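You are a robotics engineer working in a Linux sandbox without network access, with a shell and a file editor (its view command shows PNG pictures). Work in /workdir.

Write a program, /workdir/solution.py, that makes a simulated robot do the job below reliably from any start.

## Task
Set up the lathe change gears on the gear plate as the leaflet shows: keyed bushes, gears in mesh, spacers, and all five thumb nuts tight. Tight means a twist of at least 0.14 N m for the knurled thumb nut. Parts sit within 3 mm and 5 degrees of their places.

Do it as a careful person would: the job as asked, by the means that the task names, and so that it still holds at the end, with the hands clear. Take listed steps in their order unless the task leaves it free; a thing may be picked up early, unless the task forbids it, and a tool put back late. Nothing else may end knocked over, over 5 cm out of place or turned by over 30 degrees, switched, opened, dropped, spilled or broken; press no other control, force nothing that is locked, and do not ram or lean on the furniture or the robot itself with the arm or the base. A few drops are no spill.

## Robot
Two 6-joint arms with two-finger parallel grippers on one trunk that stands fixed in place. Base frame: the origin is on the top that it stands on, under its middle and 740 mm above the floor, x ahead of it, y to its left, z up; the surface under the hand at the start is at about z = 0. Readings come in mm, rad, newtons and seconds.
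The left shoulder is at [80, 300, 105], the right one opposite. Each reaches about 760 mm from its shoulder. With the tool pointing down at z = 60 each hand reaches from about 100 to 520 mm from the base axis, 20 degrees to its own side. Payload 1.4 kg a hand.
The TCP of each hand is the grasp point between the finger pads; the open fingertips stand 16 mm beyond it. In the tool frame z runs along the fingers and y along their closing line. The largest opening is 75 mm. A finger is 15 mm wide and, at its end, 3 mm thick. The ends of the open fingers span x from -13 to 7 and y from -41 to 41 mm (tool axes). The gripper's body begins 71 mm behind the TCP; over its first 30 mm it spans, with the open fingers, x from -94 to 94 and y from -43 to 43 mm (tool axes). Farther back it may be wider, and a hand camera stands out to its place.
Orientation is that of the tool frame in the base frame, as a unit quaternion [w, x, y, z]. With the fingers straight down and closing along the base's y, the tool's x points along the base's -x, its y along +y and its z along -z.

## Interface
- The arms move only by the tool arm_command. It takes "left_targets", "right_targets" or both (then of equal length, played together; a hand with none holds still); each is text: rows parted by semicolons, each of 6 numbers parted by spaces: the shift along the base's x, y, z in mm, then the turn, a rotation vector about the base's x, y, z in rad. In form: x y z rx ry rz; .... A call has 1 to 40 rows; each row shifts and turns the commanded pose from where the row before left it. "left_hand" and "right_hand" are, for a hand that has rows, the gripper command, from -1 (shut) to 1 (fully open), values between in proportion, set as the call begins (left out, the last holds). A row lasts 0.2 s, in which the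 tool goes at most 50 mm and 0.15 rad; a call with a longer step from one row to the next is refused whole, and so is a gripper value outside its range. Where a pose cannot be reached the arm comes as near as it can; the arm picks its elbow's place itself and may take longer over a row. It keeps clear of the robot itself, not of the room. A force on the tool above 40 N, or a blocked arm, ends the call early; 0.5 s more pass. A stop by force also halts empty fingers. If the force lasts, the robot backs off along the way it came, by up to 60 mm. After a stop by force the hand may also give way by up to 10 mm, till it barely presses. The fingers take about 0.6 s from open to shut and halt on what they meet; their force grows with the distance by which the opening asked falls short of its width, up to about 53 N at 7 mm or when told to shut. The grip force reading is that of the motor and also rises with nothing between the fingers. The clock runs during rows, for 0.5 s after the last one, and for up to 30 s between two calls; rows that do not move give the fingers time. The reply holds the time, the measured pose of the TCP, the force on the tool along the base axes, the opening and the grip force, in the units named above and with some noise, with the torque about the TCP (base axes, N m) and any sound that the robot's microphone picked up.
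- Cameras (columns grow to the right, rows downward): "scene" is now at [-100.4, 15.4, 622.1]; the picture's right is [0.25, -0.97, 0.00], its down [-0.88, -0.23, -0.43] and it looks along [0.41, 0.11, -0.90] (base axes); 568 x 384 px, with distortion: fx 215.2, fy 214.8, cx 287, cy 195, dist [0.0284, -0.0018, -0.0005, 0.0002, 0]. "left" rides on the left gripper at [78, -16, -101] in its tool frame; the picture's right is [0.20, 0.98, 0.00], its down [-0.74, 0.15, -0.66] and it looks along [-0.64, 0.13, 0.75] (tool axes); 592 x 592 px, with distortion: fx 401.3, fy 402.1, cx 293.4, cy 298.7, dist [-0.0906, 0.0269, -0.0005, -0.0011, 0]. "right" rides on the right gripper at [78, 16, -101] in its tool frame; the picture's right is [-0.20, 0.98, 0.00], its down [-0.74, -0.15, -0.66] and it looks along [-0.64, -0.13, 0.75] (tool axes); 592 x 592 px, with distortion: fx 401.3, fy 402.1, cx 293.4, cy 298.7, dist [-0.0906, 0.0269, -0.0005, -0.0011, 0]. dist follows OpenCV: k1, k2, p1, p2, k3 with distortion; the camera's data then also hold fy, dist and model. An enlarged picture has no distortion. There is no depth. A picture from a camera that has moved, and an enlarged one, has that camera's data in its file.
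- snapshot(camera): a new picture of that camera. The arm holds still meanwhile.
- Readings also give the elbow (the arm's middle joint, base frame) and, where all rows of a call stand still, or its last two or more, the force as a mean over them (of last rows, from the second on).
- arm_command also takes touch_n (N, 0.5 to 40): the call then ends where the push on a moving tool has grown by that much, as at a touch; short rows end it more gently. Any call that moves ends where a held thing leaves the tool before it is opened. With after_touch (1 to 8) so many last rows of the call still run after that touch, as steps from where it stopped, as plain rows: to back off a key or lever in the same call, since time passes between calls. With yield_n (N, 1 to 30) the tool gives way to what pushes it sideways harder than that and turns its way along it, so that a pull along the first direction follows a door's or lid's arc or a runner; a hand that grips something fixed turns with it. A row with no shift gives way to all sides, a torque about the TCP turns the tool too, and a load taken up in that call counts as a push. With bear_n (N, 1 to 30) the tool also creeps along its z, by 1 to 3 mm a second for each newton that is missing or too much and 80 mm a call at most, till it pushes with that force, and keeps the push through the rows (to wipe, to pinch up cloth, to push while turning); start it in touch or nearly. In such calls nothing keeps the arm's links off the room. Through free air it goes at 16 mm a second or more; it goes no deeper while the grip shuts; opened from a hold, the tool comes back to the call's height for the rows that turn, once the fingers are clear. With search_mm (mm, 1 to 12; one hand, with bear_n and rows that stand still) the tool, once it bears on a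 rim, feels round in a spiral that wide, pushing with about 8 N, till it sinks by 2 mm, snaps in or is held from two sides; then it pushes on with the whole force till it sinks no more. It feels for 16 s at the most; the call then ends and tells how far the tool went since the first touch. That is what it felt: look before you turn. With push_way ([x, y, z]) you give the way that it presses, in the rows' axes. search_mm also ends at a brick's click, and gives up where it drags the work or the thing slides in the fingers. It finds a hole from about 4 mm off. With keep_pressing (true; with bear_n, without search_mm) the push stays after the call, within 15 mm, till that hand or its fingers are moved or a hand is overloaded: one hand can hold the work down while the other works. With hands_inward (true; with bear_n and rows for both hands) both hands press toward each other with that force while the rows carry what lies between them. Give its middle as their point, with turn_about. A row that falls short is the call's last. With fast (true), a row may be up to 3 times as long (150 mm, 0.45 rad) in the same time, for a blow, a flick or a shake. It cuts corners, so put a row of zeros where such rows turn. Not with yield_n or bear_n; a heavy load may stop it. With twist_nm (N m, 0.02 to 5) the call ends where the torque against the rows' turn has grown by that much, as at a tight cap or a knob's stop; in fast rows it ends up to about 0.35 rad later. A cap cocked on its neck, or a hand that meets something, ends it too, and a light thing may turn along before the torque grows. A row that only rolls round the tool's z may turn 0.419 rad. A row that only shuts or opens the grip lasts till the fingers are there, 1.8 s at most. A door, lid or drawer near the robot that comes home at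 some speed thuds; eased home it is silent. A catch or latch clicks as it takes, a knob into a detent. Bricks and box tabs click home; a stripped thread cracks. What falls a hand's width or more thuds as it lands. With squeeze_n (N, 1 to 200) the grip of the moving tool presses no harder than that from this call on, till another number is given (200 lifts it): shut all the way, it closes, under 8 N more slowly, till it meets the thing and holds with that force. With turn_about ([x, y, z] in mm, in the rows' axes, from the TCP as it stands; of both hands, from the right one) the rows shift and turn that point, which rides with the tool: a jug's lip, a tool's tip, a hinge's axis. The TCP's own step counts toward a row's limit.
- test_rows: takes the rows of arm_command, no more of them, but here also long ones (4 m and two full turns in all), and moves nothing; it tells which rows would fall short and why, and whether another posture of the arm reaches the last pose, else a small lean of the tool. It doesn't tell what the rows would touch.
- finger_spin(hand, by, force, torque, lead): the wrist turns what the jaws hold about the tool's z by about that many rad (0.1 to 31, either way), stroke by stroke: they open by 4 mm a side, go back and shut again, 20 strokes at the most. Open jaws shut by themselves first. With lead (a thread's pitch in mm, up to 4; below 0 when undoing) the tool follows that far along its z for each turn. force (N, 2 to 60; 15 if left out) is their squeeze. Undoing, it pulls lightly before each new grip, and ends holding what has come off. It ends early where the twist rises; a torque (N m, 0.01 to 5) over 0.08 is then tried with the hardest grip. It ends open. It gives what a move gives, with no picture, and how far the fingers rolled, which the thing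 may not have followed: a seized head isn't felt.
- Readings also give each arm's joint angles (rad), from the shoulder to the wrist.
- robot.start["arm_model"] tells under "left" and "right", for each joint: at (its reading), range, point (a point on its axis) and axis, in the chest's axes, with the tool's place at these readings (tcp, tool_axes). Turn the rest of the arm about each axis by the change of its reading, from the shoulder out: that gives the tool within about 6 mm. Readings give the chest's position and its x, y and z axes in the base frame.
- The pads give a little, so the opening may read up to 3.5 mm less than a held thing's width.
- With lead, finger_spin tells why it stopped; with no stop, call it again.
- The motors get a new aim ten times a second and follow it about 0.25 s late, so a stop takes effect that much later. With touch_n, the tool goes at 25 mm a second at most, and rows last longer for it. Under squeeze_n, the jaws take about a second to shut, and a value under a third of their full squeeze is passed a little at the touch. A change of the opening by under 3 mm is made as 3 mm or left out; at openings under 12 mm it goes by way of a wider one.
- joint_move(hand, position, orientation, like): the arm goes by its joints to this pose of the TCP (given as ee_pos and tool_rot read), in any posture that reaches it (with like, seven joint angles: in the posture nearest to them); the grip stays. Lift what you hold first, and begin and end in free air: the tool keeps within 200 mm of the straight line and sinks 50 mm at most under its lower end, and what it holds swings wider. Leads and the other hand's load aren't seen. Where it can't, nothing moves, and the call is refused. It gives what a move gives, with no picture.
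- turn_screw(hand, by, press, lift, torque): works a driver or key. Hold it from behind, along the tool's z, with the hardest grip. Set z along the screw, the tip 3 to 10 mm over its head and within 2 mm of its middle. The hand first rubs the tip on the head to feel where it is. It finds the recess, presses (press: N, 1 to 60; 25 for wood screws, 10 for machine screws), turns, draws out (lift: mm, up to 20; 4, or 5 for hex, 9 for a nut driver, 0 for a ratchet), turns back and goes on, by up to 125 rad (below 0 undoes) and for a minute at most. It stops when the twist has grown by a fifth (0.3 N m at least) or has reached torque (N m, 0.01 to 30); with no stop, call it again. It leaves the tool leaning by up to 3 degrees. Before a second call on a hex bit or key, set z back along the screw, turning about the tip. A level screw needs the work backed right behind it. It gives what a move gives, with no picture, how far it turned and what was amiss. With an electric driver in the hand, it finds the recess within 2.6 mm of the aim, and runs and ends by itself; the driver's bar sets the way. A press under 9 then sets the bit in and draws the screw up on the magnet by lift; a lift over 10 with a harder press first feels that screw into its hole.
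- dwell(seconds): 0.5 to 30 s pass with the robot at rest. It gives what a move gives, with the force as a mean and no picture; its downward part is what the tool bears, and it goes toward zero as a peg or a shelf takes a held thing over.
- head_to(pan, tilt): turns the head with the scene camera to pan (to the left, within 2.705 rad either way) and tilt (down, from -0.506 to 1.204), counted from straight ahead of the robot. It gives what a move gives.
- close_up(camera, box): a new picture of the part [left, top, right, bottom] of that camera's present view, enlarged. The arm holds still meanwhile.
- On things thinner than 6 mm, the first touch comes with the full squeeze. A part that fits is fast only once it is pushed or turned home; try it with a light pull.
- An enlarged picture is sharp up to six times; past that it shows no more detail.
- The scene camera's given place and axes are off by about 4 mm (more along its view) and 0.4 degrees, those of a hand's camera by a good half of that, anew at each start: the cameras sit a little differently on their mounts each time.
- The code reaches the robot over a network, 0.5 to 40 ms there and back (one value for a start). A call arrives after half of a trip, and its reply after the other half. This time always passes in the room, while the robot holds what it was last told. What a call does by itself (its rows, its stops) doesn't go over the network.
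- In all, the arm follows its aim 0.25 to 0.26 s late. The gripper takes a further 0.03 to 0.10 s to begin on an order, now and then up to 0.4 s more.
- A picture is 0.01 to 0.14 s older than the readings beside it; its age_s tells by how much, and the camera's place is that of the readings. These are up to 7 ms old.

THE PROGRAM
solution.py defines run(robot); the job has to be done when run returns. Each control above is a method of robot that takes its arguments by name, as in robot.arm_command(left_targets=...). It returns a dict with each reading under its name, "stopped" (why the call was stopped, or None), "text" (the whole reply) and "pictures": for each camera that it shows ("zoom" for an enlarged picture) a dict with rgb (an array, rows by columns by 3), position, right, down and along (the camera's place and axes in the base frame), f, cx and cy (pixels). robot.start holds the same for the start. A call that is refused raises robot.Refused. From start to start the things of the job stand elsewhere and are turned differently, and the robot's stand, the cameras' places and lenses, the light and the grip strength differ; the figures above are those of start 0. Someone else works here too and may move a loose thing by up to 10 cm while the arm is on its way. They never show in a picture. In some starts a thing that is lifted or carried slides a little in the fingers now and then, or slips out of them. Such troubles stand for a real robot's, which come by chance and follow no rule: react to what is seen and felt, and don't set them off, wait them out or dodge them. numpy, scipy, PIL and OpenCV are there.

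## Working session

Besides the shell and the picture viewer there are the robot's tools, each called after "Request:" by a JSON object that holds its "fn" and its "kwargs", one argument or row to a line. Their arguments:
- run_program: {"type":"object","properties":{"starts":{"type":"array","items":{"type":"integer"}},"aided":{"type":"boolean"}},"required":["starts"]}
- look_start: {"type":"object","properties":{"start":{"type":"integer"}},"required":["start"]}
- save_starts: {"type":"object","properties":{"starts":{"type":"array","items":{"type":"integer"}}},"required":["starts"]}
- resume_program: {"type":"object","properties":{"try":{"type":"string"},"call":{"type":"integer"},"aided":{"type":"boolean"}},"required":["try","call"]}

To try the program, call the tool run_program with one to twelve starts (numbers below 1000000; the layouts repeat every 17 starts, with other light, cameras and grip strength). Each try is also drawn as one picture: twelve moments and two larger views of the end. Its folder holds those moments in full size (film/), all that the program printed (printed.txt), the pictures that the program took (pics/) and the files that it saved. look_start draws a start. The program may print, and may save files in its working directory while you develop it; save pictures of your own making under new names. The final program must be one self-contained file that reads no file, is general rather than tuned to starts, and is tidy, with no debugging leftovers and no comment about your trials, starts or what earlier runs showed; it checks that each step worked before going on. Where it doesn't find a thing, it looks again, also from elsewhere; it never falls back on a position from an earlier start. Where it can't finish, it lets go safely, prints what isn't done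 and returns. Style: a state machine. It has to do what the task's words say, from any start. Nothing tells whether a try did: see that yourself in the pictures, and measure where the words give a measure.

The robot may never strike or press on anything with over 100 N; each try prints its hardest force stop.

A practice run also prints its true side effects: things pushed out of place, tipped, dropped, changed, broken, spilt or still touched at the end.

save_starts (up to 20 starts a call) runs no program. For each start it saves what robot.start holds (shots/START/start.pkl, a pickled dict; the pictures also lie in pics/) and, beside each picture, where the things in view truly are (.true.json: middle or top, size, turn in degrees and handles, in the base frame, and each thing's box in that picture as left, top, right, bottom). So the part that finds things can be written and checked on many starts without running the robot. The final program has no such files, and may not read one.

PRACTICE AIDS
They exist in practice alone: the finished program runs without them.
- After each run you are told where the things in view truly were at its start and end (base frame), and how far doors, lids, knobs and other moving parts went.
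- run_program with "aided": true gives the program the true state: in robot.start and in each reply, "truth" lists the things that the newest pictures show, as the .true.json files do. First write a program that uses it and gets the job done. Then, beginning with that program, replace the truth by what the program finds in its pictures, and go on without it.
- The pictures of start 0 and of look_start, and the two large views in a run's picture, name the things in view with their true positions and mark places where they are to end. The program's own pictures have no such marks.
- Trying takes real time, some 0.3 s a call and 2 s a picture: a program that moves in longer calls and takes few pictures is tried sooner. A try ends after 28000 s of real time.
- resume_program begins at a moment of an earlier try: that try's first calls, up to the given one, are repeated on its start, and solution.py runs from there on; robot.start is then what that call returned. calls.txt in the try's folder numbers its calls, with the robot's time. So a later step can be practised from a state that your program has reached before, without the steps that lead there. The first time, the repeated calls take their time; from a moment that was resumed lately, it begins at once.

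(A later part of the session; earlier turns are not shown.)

View /workdir/tmp/m.png

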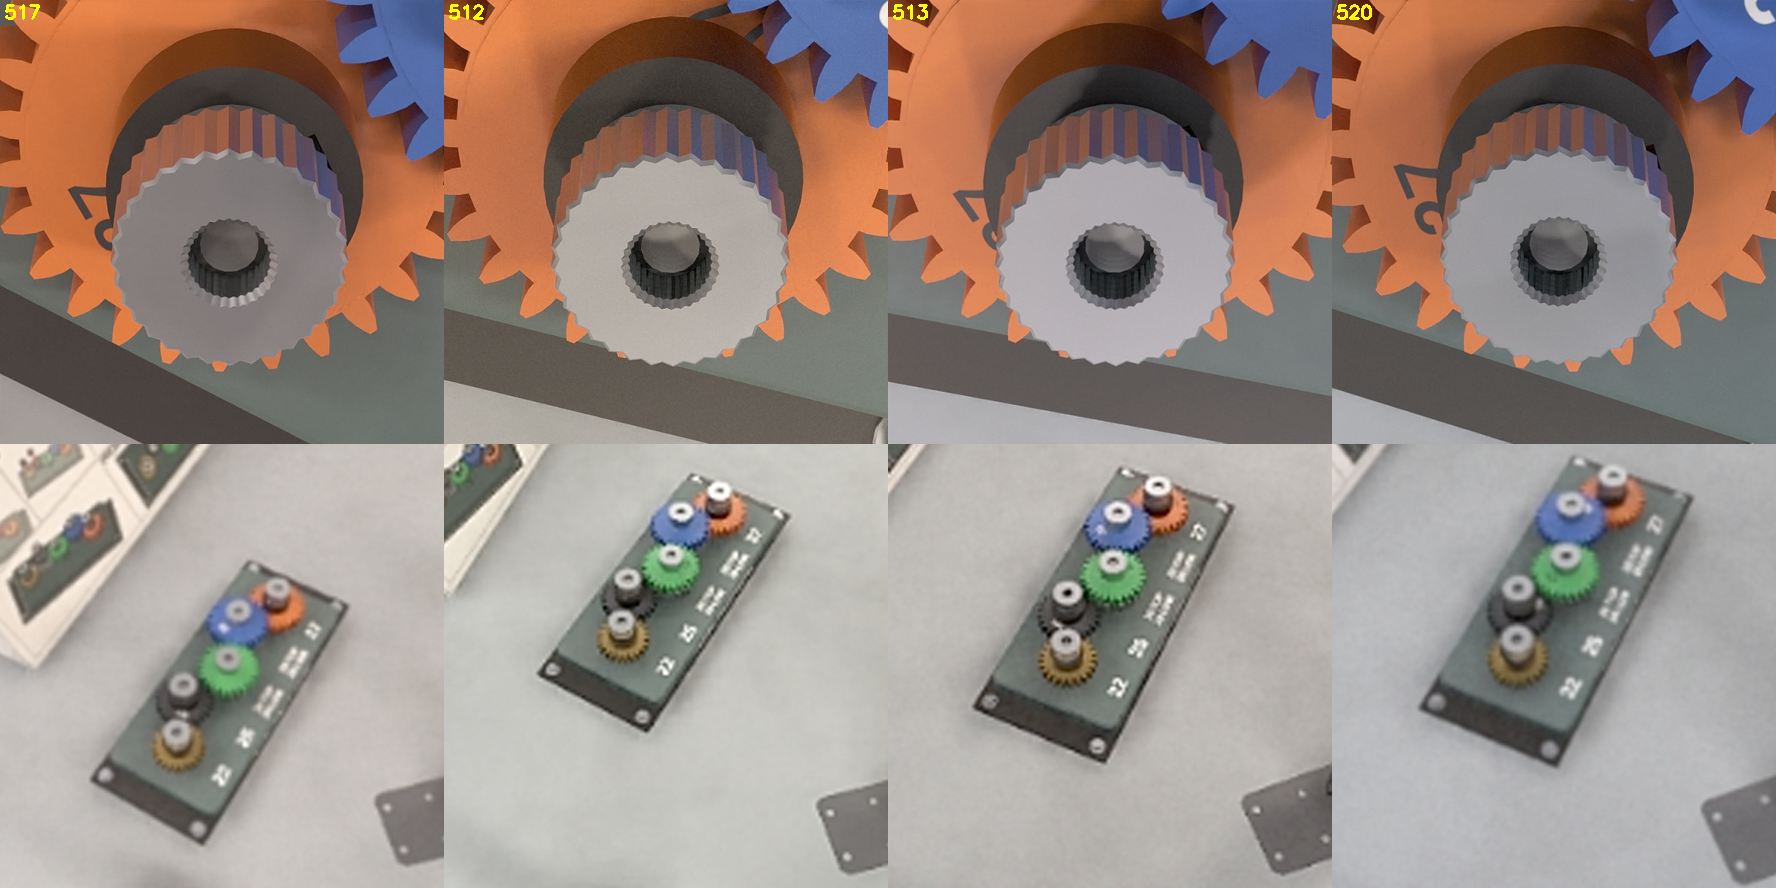

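```bash
cd /workdir; cat src/i_hand.py | grep -v "#D$"
```

```text
from h_head import *
# ---------------------------------------------------------------- what a hand can do

NEAR_MERIT = 1.0
HOVER = 45.0
FINGER_PLAY = 14.0
PRESS_OPENING = 56.0
TILTS = np.array([0, 0.15, -0.15, 0.3, -0.3, 0.45, -0.45, 0.6, -0.6, 0.72, -0.75, 0.82])
LANDING_TILTS = np.arange(-0.6, 0.76, 0.05)
PAD = np.array([-1.0, 0.0, FINGERTIP - 5.5])
ALL_ROUND = np.arange(0, 360, 7.5) * DEG


def drawn_back(tools, height):
    """The poses from which a hand comes down to these."""
    return poses(tools[..., :3, :3], tools[..., :3, 3] + height * (UP - tools[..., :3, 2] * (0.7, 0.7, 0)))


def grasps_of(kind):
    """The tool's poses, in a part's own frame, in which the fingers hold it well."""
    headings = ALL_ROUND
    if kind in GEARS.values():
        gaps = (np.arange(kind.teeth) + 0.5) * 2 * np.pi / kind.teeth
        headings = np.r_[gaps + np.pi / 2, gaps - np.pi / 2][:kind.teeth * (1 + kind.teeth % 2)]
    headings, tilts = grid(headings, TILTS).T
    lowest = (FINGER_BACK[:3, 0] * np.sin(tilts[:, None]) + FINGER_BACK[:3, 2] * np.cos(tilts[:, None])).max(1)
    heights = kind.tips + lowest - PAD[0] * np.sin(tilts) - PAD[2] * np.cos(tilts)
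    return hand_poses(heights[:, None] * UP, headings, tilts, PAD)


def fallen_grasps(part, play):
    """The ways to grip a part that doesn't stand, by its rim or its faces: (tool's poses in its frame, width)."""
    kind, tilts = part.kind, np.arange(-np.pi, np.pi, 0.07)
    on_head = lean_of(part.pose) > 2.4
    height, width = kind.height - kind.tips - 6 if on_head else kind.tips + 6, kind.width
    if kind is BUSH:
        height, width = (2, 2 * kind.radius) if on_head else (18, kind.width)
    by_rim = hand_poses(height * UP, *grid(ALL_ROUND[::2] + heading_of(part.pose[2]), tilts).T, PAD)
    by_faces = pose(turn((np.pi / 2, 0, 0)), kind.middle) @ hand_poses(0 * UP, *grid([0, np.pi], tilts).T, PAD)
    floor = kind.outline(part.pose)[:, 2].min()
    for grasps, span in ((by_rim, width), (by_faces, kind.height)):
        tools = part.pose @ grasps
        fingers = np.vstack([finger_points(TIP_BALLS, side, span + gap) for side, gap in grid([-1, 1], [2, play])])
        good = (tilt_of(tools) < 0.83) & (abs(tools[:, 2, 1]) < 0.4)
        good &= (carried(tools, fingers) @ (0, 0, 1, -1)).min(1) > floor + 1.5
        if kind is BUSH:
            x, y, z, radii = np.moveaxis(carried(grasps, fingers), -1, 0)
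            good &= (outside(np.hypot(x, y) - kind.radius, z - FLANGE, -z) > radii - 0.5).all(1)
        if good.any():
            yield grasps[good], span


def pinches_of(part):
    """The ways to grip a part in a tight spot, however it lies: (tool's poses in its frame, width)."""
    kind = part.kind
    rings = [(kind.width / 2, z) for z in np.linspace(0, kind.height, 10)] + [(kind.radius, 0), (kind.radius, FLANGE)]
    skin = np.vstack([at_height(ring(radius, 36), z) for radius, z in rings])
    headings, tilts, sides, depths = grid(np.arange(36) * 10 * DEG + heading_of(part.pose[:2, 2]),
                                          [0, 0.3, -0.3, 0.6, -0.6, 0.8], [-1, 2.5, -5, 6.5, -10], [10, 13, 17]).T
    tools = hand_poses(part.middle, headings, tilts, np.c_[sides, 0 * sides, depths])
    tools = tools[(carried(tools, TIP_BALLS) @ (0, 0, 1, -1)).min(1) > apply(part.pose, skin)[:, 2].min() + 1]
    grasps = inverse(part.pose) @ tools
    x, y, z = np.moveaxis(carried(np.float32(inverse(grasps)), np.float32(at_height(skin, 0)))[..., :3], -1, 0)
    inset = np.min([FINGER_BACK[0, 0] - x, FINGERTIP - z, 0.75 * (x - FINGER_BACK[1, 0]) + 0.66 * (FINGERTIP - z)], 0)
    spans = 2 * np.where(inset > -1, abs(y), 0).max(1)
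    firm = np.minimum(*(np.where(inset > 2, side * y, 0).max(1) for side in (-1, 1))) > np.maximum(spans / 2 - 1, 4)
    spans = 2 * np.ceil(spans / 2 - 0.2)
    for span in np.unique(spans[firm]):
        yield grasps[firm & (spans == span)], float(span)


def landing_marks(grasps):
    """For each way of holding a part and each of the landing tilts: a mark for how the part is set down.

    With a mark under 1 it comes to stand, about 2 it lies on its side, about 4 on its head, from 5 on anyhow.
    """
    leans = np.arccos(np.clip(grasps[..., 2, :3] @ hand_poses(0 * UP, 0, LANDING_TILTS)[:, 2, :3].T, -1, 1))
    marks = np.min([np.where(abs(leans - rest) < slack, mark + abs(leans - rest), np.inf)
                    for mark, rest, slack in ((0, 0, 0.55), (2, 1.6, 0.25), (4, np.pi, 0.3))], 0)
    return np.minimum(marks, 5 + abs(LANDING_TILTS))


def presses_of(kind):
    """The tool's poses, in a part's own frame, in which one fingertip of the open hand lies on its bore."""
    headings, sides, leans = grid(ALL_ROUND, [-1, 1], np.r_[0.3, 0.5, np.arange(0.7, 1.26, 0.05)]).T
    rotations = Rotation.from_euler("ZYX", np.c_[headings, np.pi + 0 * leans, sides * leans]).as_matrix()
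    tips = np.c_[-1.5 + 0 * sides, sides * (PRESS_OPENING / 2 + 1.5), FINGERTIP - 2 + 0 * sides]
    return poses(rotations, kind.height * UP - np.einsum("nij,nj->ni", rotations, tips))


class Hand(Arm):
    """An arm that sees and handles the parts."""

    def __init__(self, robot, side, bench):
        super().__init__(robot, side, bench)
        self.plate = None         # where this hand last saw the plate
        self.span = 0.0           # the width of what it last closed on
        self.tried = []           # its poses in attempts to grip or to set down that came to nothing
        self.calibrated = False

    # ---- choosing poses

    def effort(self, tools, opening, skip=None, least=1.0):
        """How awkward it is to work at each pose; infinite out of reach, or with less than the least room."""
        above = drawn_back(tools, HOVER)
        leeway = np.minimum(self.leeway(tools), self.leeway(above))
        efforts, able = np.full(len(tools), np.inf), leeway > 0.05
        if able.any():
            spare = np.minimum(self.room(tools[able], opening, skip), self.room(above[able], opening, skip)) - least
            far = norm(tools[able, :2, 3] - self.linkage.base, axis=1) / 450
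            sums = 0.3 / (leeway[able] + 0.1) + 6 / (abs(spare) + 2.5) + 2 * tilt_of(tools[able]) + far ** 2
            efforts[able] = np.where(spare > 0, sums, np.inf)
        return efforts

    def misgivings(self, tools):
        """How much speaks against each pose because one like it has failed."""
        weights = (8, 8, 8, 0.003)
        sums = sum(4 * np.exp(-((tools - tool) ** 2 @ weights).sum(-1)) for tool in self.tried)
        return np.where(sums > 6, np.inf, sums)

    def viewpoints(self, point, distance, room):
        """Poses with this much room from which a point shows, `distance` beyond the TCP or else nearer."""
        for share, tilts in ((1, [0, 0.25, 0.5]), (0.8, [-0.25, 0, 0.25, 0.5]), (0.6, np.arange(-3, 6) / 8)):
            in_view = (15, 0, 0) + share * distance * np.array([-0.5, 0, 1])
            tools = hand_poses(point, *grid(ALL_ROUND, tilts).T, in_view)
            tools = tools[self.leeway(tools) > 0.15 * share]
            tools = tools[self.room(tools, FULL_OPENING) > room] if len(tools) else tools
            if len(tools) > 2:
                break
        return tools

    def park(self, ahead=False):
        """Swings the arm out to its own side and back, or else to where it stood at first."""
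        goal = self.postures([np.sign(self.linkage.base[1]) * 2.2], [280], [130], [0], [0])[0]
        goal = raised(self.home, 15) if ahead else goal
        if norm(offset(goal, self.tool)[:3]) > 40:
            self.travel(goal)

    # ---- seeing

    def in_hand(self):
        return [(self.held.kind.shape, self.tool @ self.hold)] if self.held else []

    def stacks_near(self, part):
        return self.bench.blockers(self.bench.plate) if self.bench.from_plate(part.middle * (1, 1, 0)) < 0 else []

    def see_plate(self, reach=9, close=()):
        plate = self.bench.plate
        blockers = [(shape, inverse(plate) @ place) for shape, place in self.bench.blockers(plate) + self.in_hand()]
        views = [self.look(), *close]
        fit = refit_plate(views, inverse(self.camera) @ plate, reach, blockers)
        if fit.share < 0.5 or fit.count < 80:
            raise Setback(f"the {self.side} hand doesn't see the plate")
        self.learn(fit, plate)
        self.plate = self.camera @ fit.pose

    def look_at(self, kind, place, reach):
        return self.look(apply(place, kind.middle), max(kind.radius, 0.8 * kind.height) + reach + 4)

    def see_part(self, kind, guess, reach, lean=0.02, blockers=(), trust=0.0, view=None, key=-np.inf):
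        """The pose of a part that is thought to be at `guess`, or None if it doesn't show there."""
        view = view or self.look_at(kind, guess, reach)
        blockers = [(shape, inverse(guess) @ place) for shape, place in blockers]
        fit = locate(view, kind, inverse(self.camera) @ guess, reach, lean, blockers, trust)
        return self.camera @ fit.pose if fit.merit > NEAR_MERIT and fit.key > key else None

    def see_fallen(self, kind, point, skip=None):
        """The pose of a part that lies in any way near a point, or None if there is none."""
        best = None
        for reach in (24, 6, 3):
            fit = locate_fallen(self.look(point, kind.radius + reach + 12), self.camera, kind, point, reach)
            if fit.merit < kind.sure_merit - 0.45 or fit.count < 2.5 * kind.width:
                break
            best = fit if best is None or fit.merit > best.merit else best
            point = apply(self.camera @ best.pose, kind.middle)
            if reach < 24 and abs(best.merit - kind.sure_merit) > 0.15:
                break
        if best and best.merit > kind.sure_merit and self.bench.could_lie(Part(kind, self.camera @ best.pose), skip):
            return self.camera @ best.pose
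        return None

    def see_loose(self, part):
        """The pose of a loose part, or None if it isn't there. The first look at it adds to the calibration."""
        place = self.see_fallen(part.kind, part.middle, part) if part.upset else None
        if place is None:
            place = self.see_part(part.kind, part.pose, 20, blockers=self.stacks_near(part), trust=0.3)
        if place is None or self.stacks_near(part) and not self.bench.could_lie(Part(part.kind, place), part):
            return None if part.upset else self.see_fallen(part.kind, part.middle, part)
        seen = Fit(inverse(self.camera) @ place, 1e6 * np.eye(6), 1, 0)
        if np.isfinite(part.merit) and not part.upset:
            self.learn(seen, upright(*part.pose[:3, 3], yaw_of(place)), (3, 3, 1, DEG, DEG, 1))
        part.merit, part.upset, part.surmised = np.inf, False, False
        return self.camera @ seen.pose

    def see_held(self):
        """Measures anew how the held part lies in the fingers. Gives the picture."""
        kind, guess = self.held.kind, self.tool @ self.hold
        view = self.look_at(kind, guess, 5)
        for reach, lean in ((3, 0.05), (9, 0.2)):
            place = self.see_part(kind, guess, reach, lean, [(PLATE, self.bench.plate)], 1.5, view)
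            if place is not None:
                self.hold = inverse(self.tool) @ place
                return view
        raise Setback(f"the {kind.name} doesn't show in the fingers")

    def see_placed(self, part, reach=3, lean=0.01, key=-np.inf):
        """The pose, in the plate's frame, of a part that was put on a stud, or None if it isn't there."""
        blockers = self.bench.blockers(self.plate, part) + self.in_hand() + [(PLATE, self.plate)]
        place = self.see_part(part.kind, self.plate @ part.pose, reach, lean, blockers, 0.6, key=key)
        return None if place is None else inverse(self.plate) @ place

    def hover_over(self, spot):
        """Goes to where the camera has a spot of the table in view. Tells whether there is such a place."""
        tools = sorted(self.viewpoints(spot, 170, 25), key=lambda tool: 3 * tool[2, 2] - self.leeway(tool))
        arrived = any(self.try_travel(tool) for tool in tools[:12:4])
        if arrived:
            self.grip(FULL_OPENING)
        return arrived

    def comb(self, kind, spots):
        """Looks closely for a fallen part at the spots in view. Gives the others, or none if it is found."""
        wide, back = self.look(), inverse(self.camera)
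        patches = wide.project(apply(back, spots)[:, None] + at_height(grid(*[np.arange(-24, 25)] * 2), 0))
        in_view = wide.shows(patches).all(1) & (norm(spots - spots[0], axis=1) < 130)
        in_view[0] = True
        for part in self.bench.loose + self.bench.placed():
            if part.kind is kind:
                wide.cover(kind.outline(back @ part.pose), 12)
        edges = wide.sample(patches[in_view], np.max(wide.edge_maps(1), 0)) > 0.6
        for spot in spots[in_view][edges.sum((1, 2)) > 25]:
            place = self.see_fallen(kind, spot)
            if place is not None:
                self.bench.lay(Part(kind, place, upset=True), place)
                return spots[:0]
        return spots[~in_view]

    def calibrate(self):
        """Learns how the camera sits and how the readings are off, by looking at the plate from three sides."""
        for roll in (0, 1.5, -1.5):
            tools = self.viewpoints(raised(self.bench.plate, PLATE_TOP)[:3, 3], 125, 40)
            if not len(tools):
                raise Setback(f"the {self.side} hand can't get a look at the plate")
            self.travel(tools[np.argmin(abs(self.linkage.angles(tools)[:, 5] - roll) + 3 * tools[:, 2, 2])])
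            self.settle(self.tool, within=10)
            if not self.calibrated:
                self.calibrated = self.find_mount()
            self.see_plate(50 if roll == 0 else 30)
        self.calibrated = True

    # ---- handling

    @property
    def holding(self):
        return self.opening > 6 and self.read("grasp_force") > 10

    def close_on(self, kind, span, slack=5.0):
        """Shuts the fingers on a part, which may turn out narrower than `span` by up to `slack`."""
        self.grip(0)
        self.span = self.opening + 1.5
        if not (self.holding and -slack < self.opening - span < 3):
            raise Setback(f"the fingers missed the {kind.name}")

    def take(self, part, grasp, span, pinch):
        """Grips a part from right above it and lifts it. `grasp` is the tool's pose in the part's frame."""
        kind = part.kind
        depth = part.post[3] - apply(part.pose @ grasp, FINGER_BACK[:3])[:, 2].min()
        self.settle(drawn_back(part.pose @ grasp, depth + 7), within=1.5)
        place = self.see_part(kind, part.pose, 5, blockers=self.stacks_near(part), trust=1.5)
        if place is None:
            return False
        self.bench.lay(part, place)
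        self.glide(drawn_back(part.pose @ grasp, depth + 3), 3)
        self.glide(part.pose @ grasp, 3)
        if norm(offset(self.tool, part.pose @ grasp)[:3]) > 1.3:
            with suppress(Setback):
                self.settle(part.pose @ grasp, within=0.8)
        if norm(offset(self.tool, part.pose @ grasp)[:3]) > 4:
            raise Setback(f"the fingers don't get down round the {kind.name}")
        part.upset = True
        self.close_on(kind, span, span if pinch else 5)
        self.bench.loose.remove(part)
        self.held, self.hold, part.upset = part, inverse(grasp), pinch
        self.move(drawn_back(part.pose @ grasp, HOVER), 8)
        if not self.holding:
            raise Setback(f"the {kind.name} slipped out")
        return True

    def drag(self, part, press, way):
        """Slides a part over the table under one fingertip. `press` is the tool's pose in the part's frame."""
        start = part.pose @ press
        end = shifted(start, way)
        self.settle(raised(start, 12), within=1.5)
        self.glide(raised(start, -7), 2)
        self.move(raised(start, -12), 3)
        self.move(raised(end, -12), 3)
        self.glide(raised(end, HOVER), 4)
        part.pose = shifted(part.pose, way)

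    def let_go(self):
        """Opens the fingers round the part, which rests on something, and draws them back."""
        self.glide(self.tool)
        self.grip(self.span + 9)
        self.held = None
        self.glide(drawn_back(self.tool, 24), 4)
        self.move(drawn_back(self.tool, HOVER - 20))

    def back_off(self):
        """Lifts the hand clear of the work, with its part only if that comes along freely."""
        start = self.tool
        if not (self.held and self.holding):
            self.held = None
            self.grip(self.opening + 10 * (self.read("grasp_force") > 10))
        elif start[2, 3] < STUD_TOP + 30 and self.leeway(raised(start, 14)) > 0:
            stop = self.play(self.line(raised(start, 14), 2))
            if stop or self.tool[2, 3] < start[2, 3] + 6 or not self.holding:
                self.let_go()
        rise = np.clip(STUD_TOP + 45 - self.tool[2, 3], 0, 60)
        tools = [drawn_back(self.tool, share * rise) for share in (1, 0.7, 0.4)]
        tools += [shifted(self.tool, way) for way in at_height(ring(8, 6), rise)]
        self.glide(next((tool for tool in tools if self.leeway(tool) > 0 and self.admits([tool])), self.tool), 3)

    def put_down(self, place):
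        """Sets the held part on the table. If it leans but little, it tips upright as the fingers open."""
        part = self.held
        self.tried.append(place @ inverse(self.hold))
        self.travel(drawn_back(place @ inverse(self.hold), HOVER))
        self.settle(raised(place, 10) @ inverse(self.hold), within=2)
        for depth in (6, 10, 14):
            self.glide(raised(place, -depth) @ inverse(self.hold), 2)
            if (self.tool @ self.hold)[2, 3] > place[2, 3] + 2.5 - depth:
                break
        part.pose, part.upset = part.kind.resting(place), part.upset or lean_of(place) > 0.15
        self.bench.loose.append(part)
        self.tried.pop()
        self.let_go()
```

```bash
cd /workdir; cat src/g_arm.py | grep -v "#D$"; grep -n "#" solution.py | grep -v "# ----" | cut -c1-150
```

```text
from f_bench import *
# ---------------------------------------------------------------- the arms

FINGERTIP = 15.6
FULL_OPENING = 75.0
TRAVEL_ROOM = 16.0
OUT_OF_REACH = "out of reach"
STICKING = np.array([-5, 14, -13, 8, 8, -8]) * 1e-3
FINGER_BACK = np.array([(4.63, 0.12, 15.62), (-5.54, 0.04, 15.55), (-18, 0.03, 1.6), (-45.11, 1.81, -28.79)])
FINGER_FRONT = np.array([(4.63, 0.12, 15.62), (5.28, 2.68, 15.93), (5.58, 7.47, -11.89), (5.95, 18.56, -39.17)])
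FINGER_ROOT = np.array([(6, 1, -12), (6, 26, -56), (6, 26, -72), (6, 1, -72), (-70, 1, -58), (-70, 26, -72)])
FINGER_BALLS = np.array([(x, y, z, radius) for z, y, radius, xs in [
    (14, 1.5, 1.6, (3.2, -0.5, -4.2)), (9, 2.2, 2.8, (2.5, -3, -8.5)), (2, 3, 3.2, (2.5, -6, -14)),
    (-7, 4, 4.5, (1.2, -10, -21)), (-19, 6, 7, (-1, -15, -30)), (-34, 9, 10, (-4, -23, -43)),
    (-56, 13, 17, (-9, -43, -78))] for x in xs])
TIP_BALLS = FINGER_BALLS[:12]
HAND_BALLS = np.array([(-10, 26, -76, 19), (-10, -26, -76, 19), (-76, 26, -76, 19), (-76, -26, -76, 19),
                       (-48, 0, -105, 38), (-44, 0, -150, 34)], float)
CAMERA_BALLS = np.array([(83, 17, -106, 24), (50, 13, -110, 9), (15, 8, -114, 9)], float)


class Setback(Exception):
    """A step did not work out."""


def finger_points(points, side, opening):
    points = np.array(points)
    points[:, 1] = side * (points[:, 1] + opening / 2)
    return points


def fingers_shape(opening):
    """The outlines of both fingers as the hand's camera sees them, in the tool's frame."""
    shape = Shape((1, 1), 1)
    for side, outline in itertools.product((-1, 1), (FINGER_BACK, FINGER_FRONT)):
        shape.wire(finger_points(outline, side, opening), 1)
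    return shape.finish()


class Linkage:
    """An arm: a swivel, three parallel bends (shoulder, elbow, wrist), a side bend and a roll.

    The methods take one pose or set of angles, or an array of them.
    """

    def __init__(self, model, chest):
        used = norm(model["axis"], axis=1) > 0.5
        swivel, shoulder, elbow, wrist, side, roll = np.array(model["point"])[used] + chest
        axes = unit(np.array(model["axis"])[used])
        tool = pose(nearest_rotation(np.transpose(model["tool_axes"])), np.add(model["tcp"], chest))
        crossing = roll + axes[5] * (axes[5] @ (side - roll))
        self.base = swivel[:2]
        self.crossing = apply(inverse(tool), crossing)
        self.shoulder = np.array([norm(shoulder[:2] - self.base), shoulder[2]])
        self.lengths = norm([elbow - shoulder, wrist - elbow, crossing - wrist], axis=1)
        signs = np.sign([axes[0, 2], 1, 1, 1, axes[4] @ np.cross(crossing - wrist, axes[3]),
                         axes[5] @ tool[:3, 2]])
        travel = np.array(model["range"])[used].T - np.array(model["at"])[used]
        self.low, self.high = np.sort(self.angles(tool) + signs * travel, 0)
        self.low[2] = max(self.low[2], 0.15)

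    def angles(self, tool):
        crossing = tool[..., :3, :3] @ self.crossing + tool[..., :3, 3]
        swivel = heading_of(crossing[..., :2] - self.base)
        outward = np.stack([np.cos(swivel), np.sin(swivel), 0 * swivel], -1)
        x_axis, z_axis = tool[..., :3, 0], tool[..., :3, 2]
        pitch = np.arctan2((z_axis * outward).sum(-1), z_axis[..., 2]) % (2 * np.pi)
        side = np.arcsin(np.clip((z_axis * np.cross(UP, outward)).sum(-1), -1, 1))
        unrolled = outward * np.cos(pitch)[..., None] - UP * np.sin(pitch)[..., None]
        roll = np.arctan2((np.cross(unrolled, x_axis) * z_axis).sum(-1), (unrolled * x_axis).sum(-1))
        upper, lower, last = self.lengths
        out = norm(crossing[..., :2] - self.base, axis=-1) - last * np.sin(pitch) - self.shoulder[0]
        up = crossing[..., 2] - last * np.cos(pitch) - self.shoulder[1]
        elbow = np.arccos(np.clip((out ** 2 + up ** 2 - upper ** 2 - lower ** 2) / (2 * upper * lower), -1, 1))
        lift = np.arctan2(out, up) - np.arctan2(lower * np.sin(elbow), upper + lower * np.cos(elbow))
        return np.stack([swivel, lift, elbow, pitch - lift - elbow, side, roll], -1)

    def skeleton(self, angles):
        """The places of the shoulder, the elbow, the wrist, the last two axes' crossing and their motor."""
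        slants = np.cumsum(angles[..., [1, 2, 3, 3]] * (1, 1, 1, 0) - (0, 0, 0, np.pi / 2), -1)
        links = np.r_[self.lengths, 55][:, None] * np.stack([np.sin(slants), np.cos(slants)], -1)
        out, up = np.moveaxis(self.shoulder + np.cumsum(np.insert(links, 0, 0, axis=-2), -2), -1, 0)
        swivel = angles[..., :1]
        return np.stack([self.base[0] + out * np.cos(swivel), self.base[1] + out * np.sin(swivel), up], -1)

    def tool(self, angles):
        bends = np.stack([angles[..., 0], angles[..., 1:4].sum(-1), -angles[..., 4]], -1)
        rotation = (Rotation.from_euler("ZYX", bends) * Rotation.from_rotvec(angles[..., 5:] * UP)).as_matrix()
        return poses(rotation, self.skeleton(angles)[..., 3, :] - rotation @ self.crossing)

    def balls(self, angles):
        """Balls (x, y, z, radius) that cover the links."""
        mix = np.array([(0.35, 0.65, 0, 0, 0), (0, 1, 0, 0, 0), (0, 0.75, 0.25, 0, 0), (0, 0.5, 0.5, 0, 0),
                        (0, 0.25, 0.75, 0, 0), (0, 0, 1, 0, 0), (0, 0, 0.3, 0.7, 0), (0, 0, 0, 0, 1)])
        centres = mix @ self.skeleton(angles)
        radii = np.array([45, 62, 62, 50, 45, 48, 42, 45.0])[:, None]
        return np.concatenate([centres, np.broadcast_to(radii, centres[..., :1].shape)], -1)

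    def leeway(self, angles):
        """How far the nearest joint is from its end. A nearly straight elbow has little reach left to give."""
        return np.minimum((angles - self.low) * (1, 1, 0.35, 1, 1, 1), self.high - angles).min(-1)


class Arm:
    """Moves a hand by its true pose, which it learns to tell from the readings as it sees the plate."""

    def __init__(self, robot, side, bench):
        self.robot, self.side, self.bench = robot, side, bench
        self.linkage = Linkage(robot.start["arm_model"][side], robot.start["chest position"])
        self.hear(robot.start)
        self.aim = self.home = self.reading
        self.wide = View(robot.start["pictures"][side])
        self.mount = inverse(self.reading) @ self.wide.pose
        self.held = self.hold = None
        # Unknown: the joints' zeros, the sag of three of them, the base's place and the hand's seat.
        self.errors = np.zeros(18)
        self.doubt = np.diag(np.r_[np.array([1.5, 1, 1.5, 3, 3, 3]) * DEG, [0.7 * DEG] * 3,
                                   5, 5, 1.5, [0.15 * DEG] * 2, [1.0] * 3, 0.15 * DEG] ** 2)

    # ---- readings

    def read(self, name):
        return self.reply[f"{self.side}_{name}"]

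    def hear(self, reply):
        self.reply = reply
        self.reading = pose(Rotation.from_quat(np.roll(self.read("tool_rot"), -1)).as_matrix(), self.read("ee_pos"))

    @property
    def opening(self):
        return self.read("grip_width")

    @property
    def tool(self):
        return self.true_pose(self.reading, self.errors)

    @property
    def camera(self):
        return self.tool @ self.mount

    def angle_errors(self, angles, errors):
        out = norm(self.linkage.skeleton(angles)[..., :2] - self.linkage.base, axis=-1)
        levers = (out[..., [3, 3, 3]] - out[..., :3]) * (1, 1, 3) - (280, 190, 0)
        return errors[:6] + (errors[6:9] * levers / 200) @ np.eye(6)[1:4]

    def true_pose(self, reading, errors):
        angles = self.linkage.angles(reading)
        tool = self.linkage.tool(angles + self.angle_errors(angles, errors))
        return nudge(np.r_[errors[9:14], 0]) @ tool @ nudge(np.r_[errors[14:], 0, 0])

    def angles_for(self, tools):
        """The joints' angles, as they would read, for true poses."""
        base, seat = nudge(np.r_[self.errors[9:14], 0]), nudge(np.r_[self.errors[14:], 0, 0])
        angles = true = self.linkage.angles(inverse(base) @ tools @ inverse(seat))
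        for _ in range(3):
            angles = true - self.angle_errors(angles, self.errors)
        return angles

    def reading_for(self, tools):
        return self.linkage.tool(self.angles_for(tools))

    def learn(self, fit, place, *vague):
        """Takes in that a thing which stands at `place` was seen as in `fit`."""
        def miss(errors):
            return step_of(inverse(place) @ self.true_pose(self.reading, errors) @ self.mount @ fit.pose)

        self.errors, self.doubt = take_in(self.errors, self.doubt, miss, fit, *vague)

    # ---- room

    def balls(self, tools=None, opening=None, loaded=False):
        """Balls that cover the arm and the hand at these poses, and the held part if `loaded`."""
        tools = self.tool if tools is None else tools
        opening = self.opening if opening is None else opening
        hand = [finger_points(FINGER_BALLS, side, opening) for side in (-1, 1)]
        hand += [HAND_BALLS, CAMERA_BALLS * (1, np.sign(self.mount[1, 3]), 1, 1)]
        if loaded and self.held:
            rims = np.vstack([ring(self.held.kind.radius - 3, 12), ring(self.held.kind.radius / 3, 4)])
            hand.append(carried(self.hold, at_height(at_height(rims, 3), 3)))
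        return np.concatenate([carried(tools, np.vstack(hand)), self.linkage.balls(self.linkage.angles(tools))], -2)

    def room(self, tools, opening=None, skip=None, loaded=False, others=()):
        """The free distance round the arm at these poses. Only the fingertips may come near the table."""
        balls = self.balls(tools, opening, loaded)
        heights = np.where(loaded | (balls[..., 3] > 12), balls[..., 2] - balls[..., 3], np.inf)
        return np.minimum(self.bench.room(balls, skip, others), heights.min(-1))

    def leeway(self, tools):
        return self.linkage.leeway(self.angles_for(tools))

    def postures(self, swivels, radii, heights, tilts, rolls):
        """Tool poses for all combinations of these values, counted from the arm's base."""
        swivel, radius, height, tilt, roll = grid(swivels, radii, heights, tilts, rolls).T
        places = np.c_[self.linkage.base + radius[:, None] * np.c_[np.cos(swivel), np.sin(swivel)], height]
        return hand_poses(places, swivel + roll, tilt)

    def route(self, goal):
        """True poses along a way of the joints to the goal that keeps clear of everything, or None."""
        ends = np.array([self.true_pose(self.aim, self.errors), goal])
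        first, last = self.linkage.angles(ends)
        margin = TRAVEL_ROOM if self.errors.any() else 2.5 * TRAVEL_ROOM
        others = [arm.balls() + (0, 0, 0, 15) for arm in self.bench.arms if arm is not self]
        end_balls, end_rooms = self.balls(ends), self.room(ends, loaded=True, others=others)

        def free(tools):
            away = norm(self.balls(tools)[:, None] - end_balls, axis=-1).mean(-1)
            needed = np.minimum((end_rooms - 2 + 0.15 * away).min(-1), margin)
            return self.room(tools, loaded=True, others=others) >= needed

        def between(start, end):
            count = int(abs(end - start) @ (500, 500, 350, 250, 200, 130) / 10) + 2
            return self.linkage.tool(np.linspace(start, end, count))

        def passable(start, end):
            return free(between(start, end)).all()

        def short_cut(chain):
            reached = next(k for k in range(len(chain) - 1, 0, -1) if passable(chain[0], chain[k]))
            leg = between(chain[0], chain[reached])
            return leg if reached == len(chain) - 1 else np.vstack([leg, short_cut(chain[reached:])])

        if passable(first, last):
            return between(first, last)
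        swivels = np.linspace(first[0], last[0], int(abs(last[0] - first[0]) / 0.3) + 2)
        asides = [(*aside, height) for aside in ((0, 0), *ring(70, 6)) for height in (15, 45, 80)]
        stops = np.vstack([[shifted(end, aside) for end in ends for aside in asides],
                           self.postures(swivels, [160, 200, 250, 320, 400, 500, 600], [115, 160, 220, 320],
                                         [0, 0.4, 0.9], [-1.4, 0, 1.4])])
        stops = stops[self.leeway(stops) > 0.06]
        nodes = np.vstack([first, last, self.linkage.angles(stops[free(stops)])])
        weighted = nodes * (1.5, 1.5, 1, 0.7, 0.7, 0.5)
        costs = cdist(weighted, weighted) ** 1.5 + 0.02
        for _ in range(1000):
            lengths, parents = dijkstra(costs, indices=1, return_predecessors=True)
            if np.isinf(lengths[0]):
                break
            chain = [0]
            while chain[-1] != 1 and passable(nodes[chain[-1]], nodes[parents[chain[-1]]]):
                chain.append(parents[chain[-1]])
            if chain[-1] == 1:
                return short_cut(nodes[chain])
            blocked = [chain[-1], parents[chain[-1]]]
            costs[blocked] *= 1.2
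            costs[:, blocked] *= 1.2
            costs[blocked, blocked[::-1]] = 0
        return None

    # ---- motion

    def rows(self, readings):
        steps = [offset(after, before) for before, after in zip([self.aim, *readings], readings)]
        return {f"{self.side}_targets": ";".join(" ".join(f"{value:.5f}" for value in step) for step in steps)}

    def play(self, readings, **options):
        """Sends the hand through poses (as they would read), one a row. Gives the reason of a stop."""
        for first in range(0, len(readings), 40):
            batch = readings[first:first + 40]
            self.hear(self.robot.arm_command(**self.rows(batch), **options))
            self.aim = batch[-1]
            if self.reply["stopped"] or OUT_OF_REACH in self.reply["text"]:
                self.aim = self.reading
                return self.reply["stopped"] or OUT_OF_REACH
        return None

    def follow(self, readings, or_else=None):
        """As `play`, but a stop is a setback. If a pose is out of reach, the hand may go straight to another."""
        stop = self.play(readings)
        if stop == OUT_OF_REACH and or_else is not None:
            stop = self.play(self.line(or_else, 3))
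        if stop:
            raise Setback(f"the {self.side} arm did not get through: {stop}")

    def admits(self, tools):
        """Whether the robot would let the hand go through these poses."""
        readings = self.reading_for(np.array(tools[::-(len(tools) // 40 + 1)][::-1]))
        return "fall short" not in self.robot.test_rows(**self.rows(readings))["text"]

    def travel(self, goal):
        route = self.route(goal)
        if route is None:
            raise Setback(f"the {self.side} arm finds no free way")
        self.go_along(route)

    def try_travel(self, goal, *onward):
        """Travels only if the robot admits the whole way and the onward poses. Tells whether it did."""
        route = self.route(goal)
        possible = route is not None and self.admits([*route, *onward])
        if possible:
            self.go_along(route)
        return possible

    def go_along(self, route):
        readings = self.reading_for(route)
        steps = np.array([offset(after, before) for before, after in zip(readings, readings[1:])])
        shares = np.maximum(norm(steps[:, :3], axis=1) / 42, norm(steps[:, 3:], axis=1) / 0.145)
        chosen, spent = [], 0.0
        for reading, share in zip(readings, shares):
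            if spent + share > 1:
                chosen.append(reading)
                spent = 0.0
            spent += share
        self.follow(chosen + [readings[-1]] * 3)

    def line(self, tool, pace):
        """Readings along a straight way to a true pose, `pace` mm apart at most."""
        if self.leeway(tool) < min(0, self.linkage.leeway(self.linkage.angles(self.aim))):
            raise Setback(f"the {self.side} arm doesn't reach that far")
        way = offset(self.reading_for(tool), self.aim)
        count = int(max(norm(way[:3]) / pace, norm(way[3:]) / min(pace / 60, 0.1))) + 1
        return [shifted(self.aim, way * (row + 1) / count) for row in range(count)]

    def shaken(self, readings, strengths):
        """The poses with a to and fro of the joints laid over them, which undoes their sticking."""
        shakes = np.outer(strengths * (-1.0) ** np.arange(len(readings)), STICKING)
        angles = self.linkage.angles(np.array(readings)) + shakes
        return list(self.linkage.tool(np.clip(angles, self.linkage.low + 0.003, self.linkage.high - 0.003)))

    def move(self, tool, pace=15.0):
        self.follow(self.line(tool, pace))

    def settle(self, tool, within=0.6):
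        """Brings the hand to a pose in free air as exactly as it can be done."""
        pushed = np.zeros(6)
        for _ in range(4):
            way = self.line(tool, 12)
            self.follow(way[:-1] + self.shaken([way[-1]] * 11, np.r_[np.linspace(2, 0.5, 8), 0, 0, 0]), tool)
            miss = offset(self.reading, self.aim)
            if pushed[:3] @ (miss[:3] - pushed[:3] / 2) > 0 and pushed[:3] @ self.read("wrist_force") > 30:
                self.aim = shifted(self.aim, -pushed)
                raise Setback(f"something is in the way of the {self.side} hand")
            pushed = miss * (1.0 if norm(miss[:3]) > 2 and pushed[:3] @ miss[:3] >= 0 else 0.55)
            self.aim = shifted(self.aim, pushed)
            if norm(miss[:2]) < within and abs(miss[2]) < 2 * within and norm(miss[3:]) < within * DEG:
                break

    def glide(self, tool, pace=1.5):
        """Moves slowly and without sticking, so that the hand follows the line and gives way easily."""
        way = self.line(tool, pace)
        self.follow(self.shaken(way + [way[-1]] * 4, np.r_[np.full(len(way), 1.5), 1.2, 0.9, 0.6, 0]), tool)

    def grip(self, opening, force=200):
        share = 2 * min(opening, FULL_OPENING) / FULL_OPENING - 1
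        self.play([self.aim], squeeze_n=force, **{f"{self.side}_hand": share})

    # ---- pictures

    def look(self, at=None, radius=0.0):
        """A picture with the fingers masked; enlarged round the point `at` if that is given."""
        if at is None:
            view = View(self.robot.snapshot(camera=self.side)["pictures"][self.side])
        else:
            box = self.wide.box_round(apply(inverse(self.camera), at), radius)
            view = View(self.robot.close_up(camera=self.side, box=box)["pictures"]["zoom"])
        margin = int(view.focal[0] / 80) + 1
        tip = np.vstack([FINGER_BACK[:3], FINGER_FRONT[:3]])
        rest = np.vstack([FINGER_BACK[2:], FINGER_FRONT[2:], FINGER_ROOT])
        for side, points in itertools.product((-1, 1), (tip, rest)):
            view.cover(apply(inverse(self.mount), finger_points(points, side, self.opening)), margin)
        return view

    def find_mount(self):
        """Finds where the camera really sits from how it sees the fingers."""
        box = [int(value) for value in np.tile(self.wide.size, 2) * (0.24, 0.26, 0.76, 0.78)]
        views = [View(self.robot.snapshot(camera=self.side)["pictures"][self.side]),
                 View(self.robot.close_up(camera=self.side, box=box)["pictures"]["zoom"])]
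        fit = fit_pose(views, [(fingers_shape(self.opening), np.eye(4))], inverse(self.mount),
                       [3] * 3 + [0.2 * DEG] * 3, [6, 5, 4, 3, 2, 1.5, 1, 0.6, 0.4])
        if fit.share > 0.6:
            self.mount = inverse(fit.pose)
        return fit.share > 0.6
378:    pose: np.ndarray          # the thing in the camera's frame
379:    weight: np.ndarray        # what the pictures tell of a small step of it (inverse covariance)
380:    share: float              # the share of its visible edges that were found
381:    count: int                # how many edge points were in view
382:    likeness: float = 0.0     # how well the directions of its edges agree with the picture
383:    key: float = 0.0          # how clearly its key or keyway shows
640:    width: float              # between the fingers
641:    tips: float               # the fingertips' height over its underside when it is held
642:    teeth: int = 0            # teeth or ribs round it
644:    reversible: bool = True   # whether both faces are alike
645:    sure_merit: float = 1.36  # from this merit on, a close fit is no chance likeness
646:    side_lean: float = 90 * DEG       # when it lies on its side
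673:# From afar the ribs of a nut are too fine to show.
864:    pose: np.ndarray          # in the base frame while it is loose, in the plate's frame on a stud
865:    merit: float = np.inf     # how well it suited the picture, so long as it was seen only from afar
866:    upset: bool = False       # whether it may lie quite otherwise than noted
867:    surmised: bool = False    # whether it turned up in a search for a lost part and has had no second look
898:        self.doubtful = []                    # what looked somewhat like a part from afar
899:        self.table = [(0.0, 0.0)]             # points that are known to lie on the table
1104:        # Unknown: the joints' zeros, the sag of three of them, the base's place and the hand's seat.
1557:        self.plate = None         # where this hand last saw the plate
1558:        self.span = 0.0           # the width of what it last closed on
1559:        self.tried = []           # its poses in attempts to grip or to set down that came to nothing
1806:TIGHTENING = 0.26         # N m beyond the friction of the wrist
1813:    seat: float               # the height of the part's underside when it is home
1814:    mate: int = None          # the stud with the gear that this one has to mesh with
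2039:DETOUR = 2.5              # the effort of setting a part down and taking it again
2040:NO_GAIN = 100.0           # the effort of setting it down so that it is no easier to take
2041:TIGHT_PLAY = 6.0          # by how much the fingers open wider than a part where there is little room
2043:PATIENCE = 8              # setbacks that one step may have
2052:    grasp: np.ndarray         # the tool's pose in the part's frame
2053:    span: float               # its width between the fingers
2055:    stages: int = 1           # how often it has to be set down before it can go on its stud
2056:    way: np.ndarray = None    # how far the part is slid over the table, instead of being lifted
2057:    room: float = 1.0         # the least room round the hand; below nought it may brush what stands by
2077:        self.fittings = {}        # for each hand
2078:        self.lost_at = {}         # for each kind of part, where one last went missing
```

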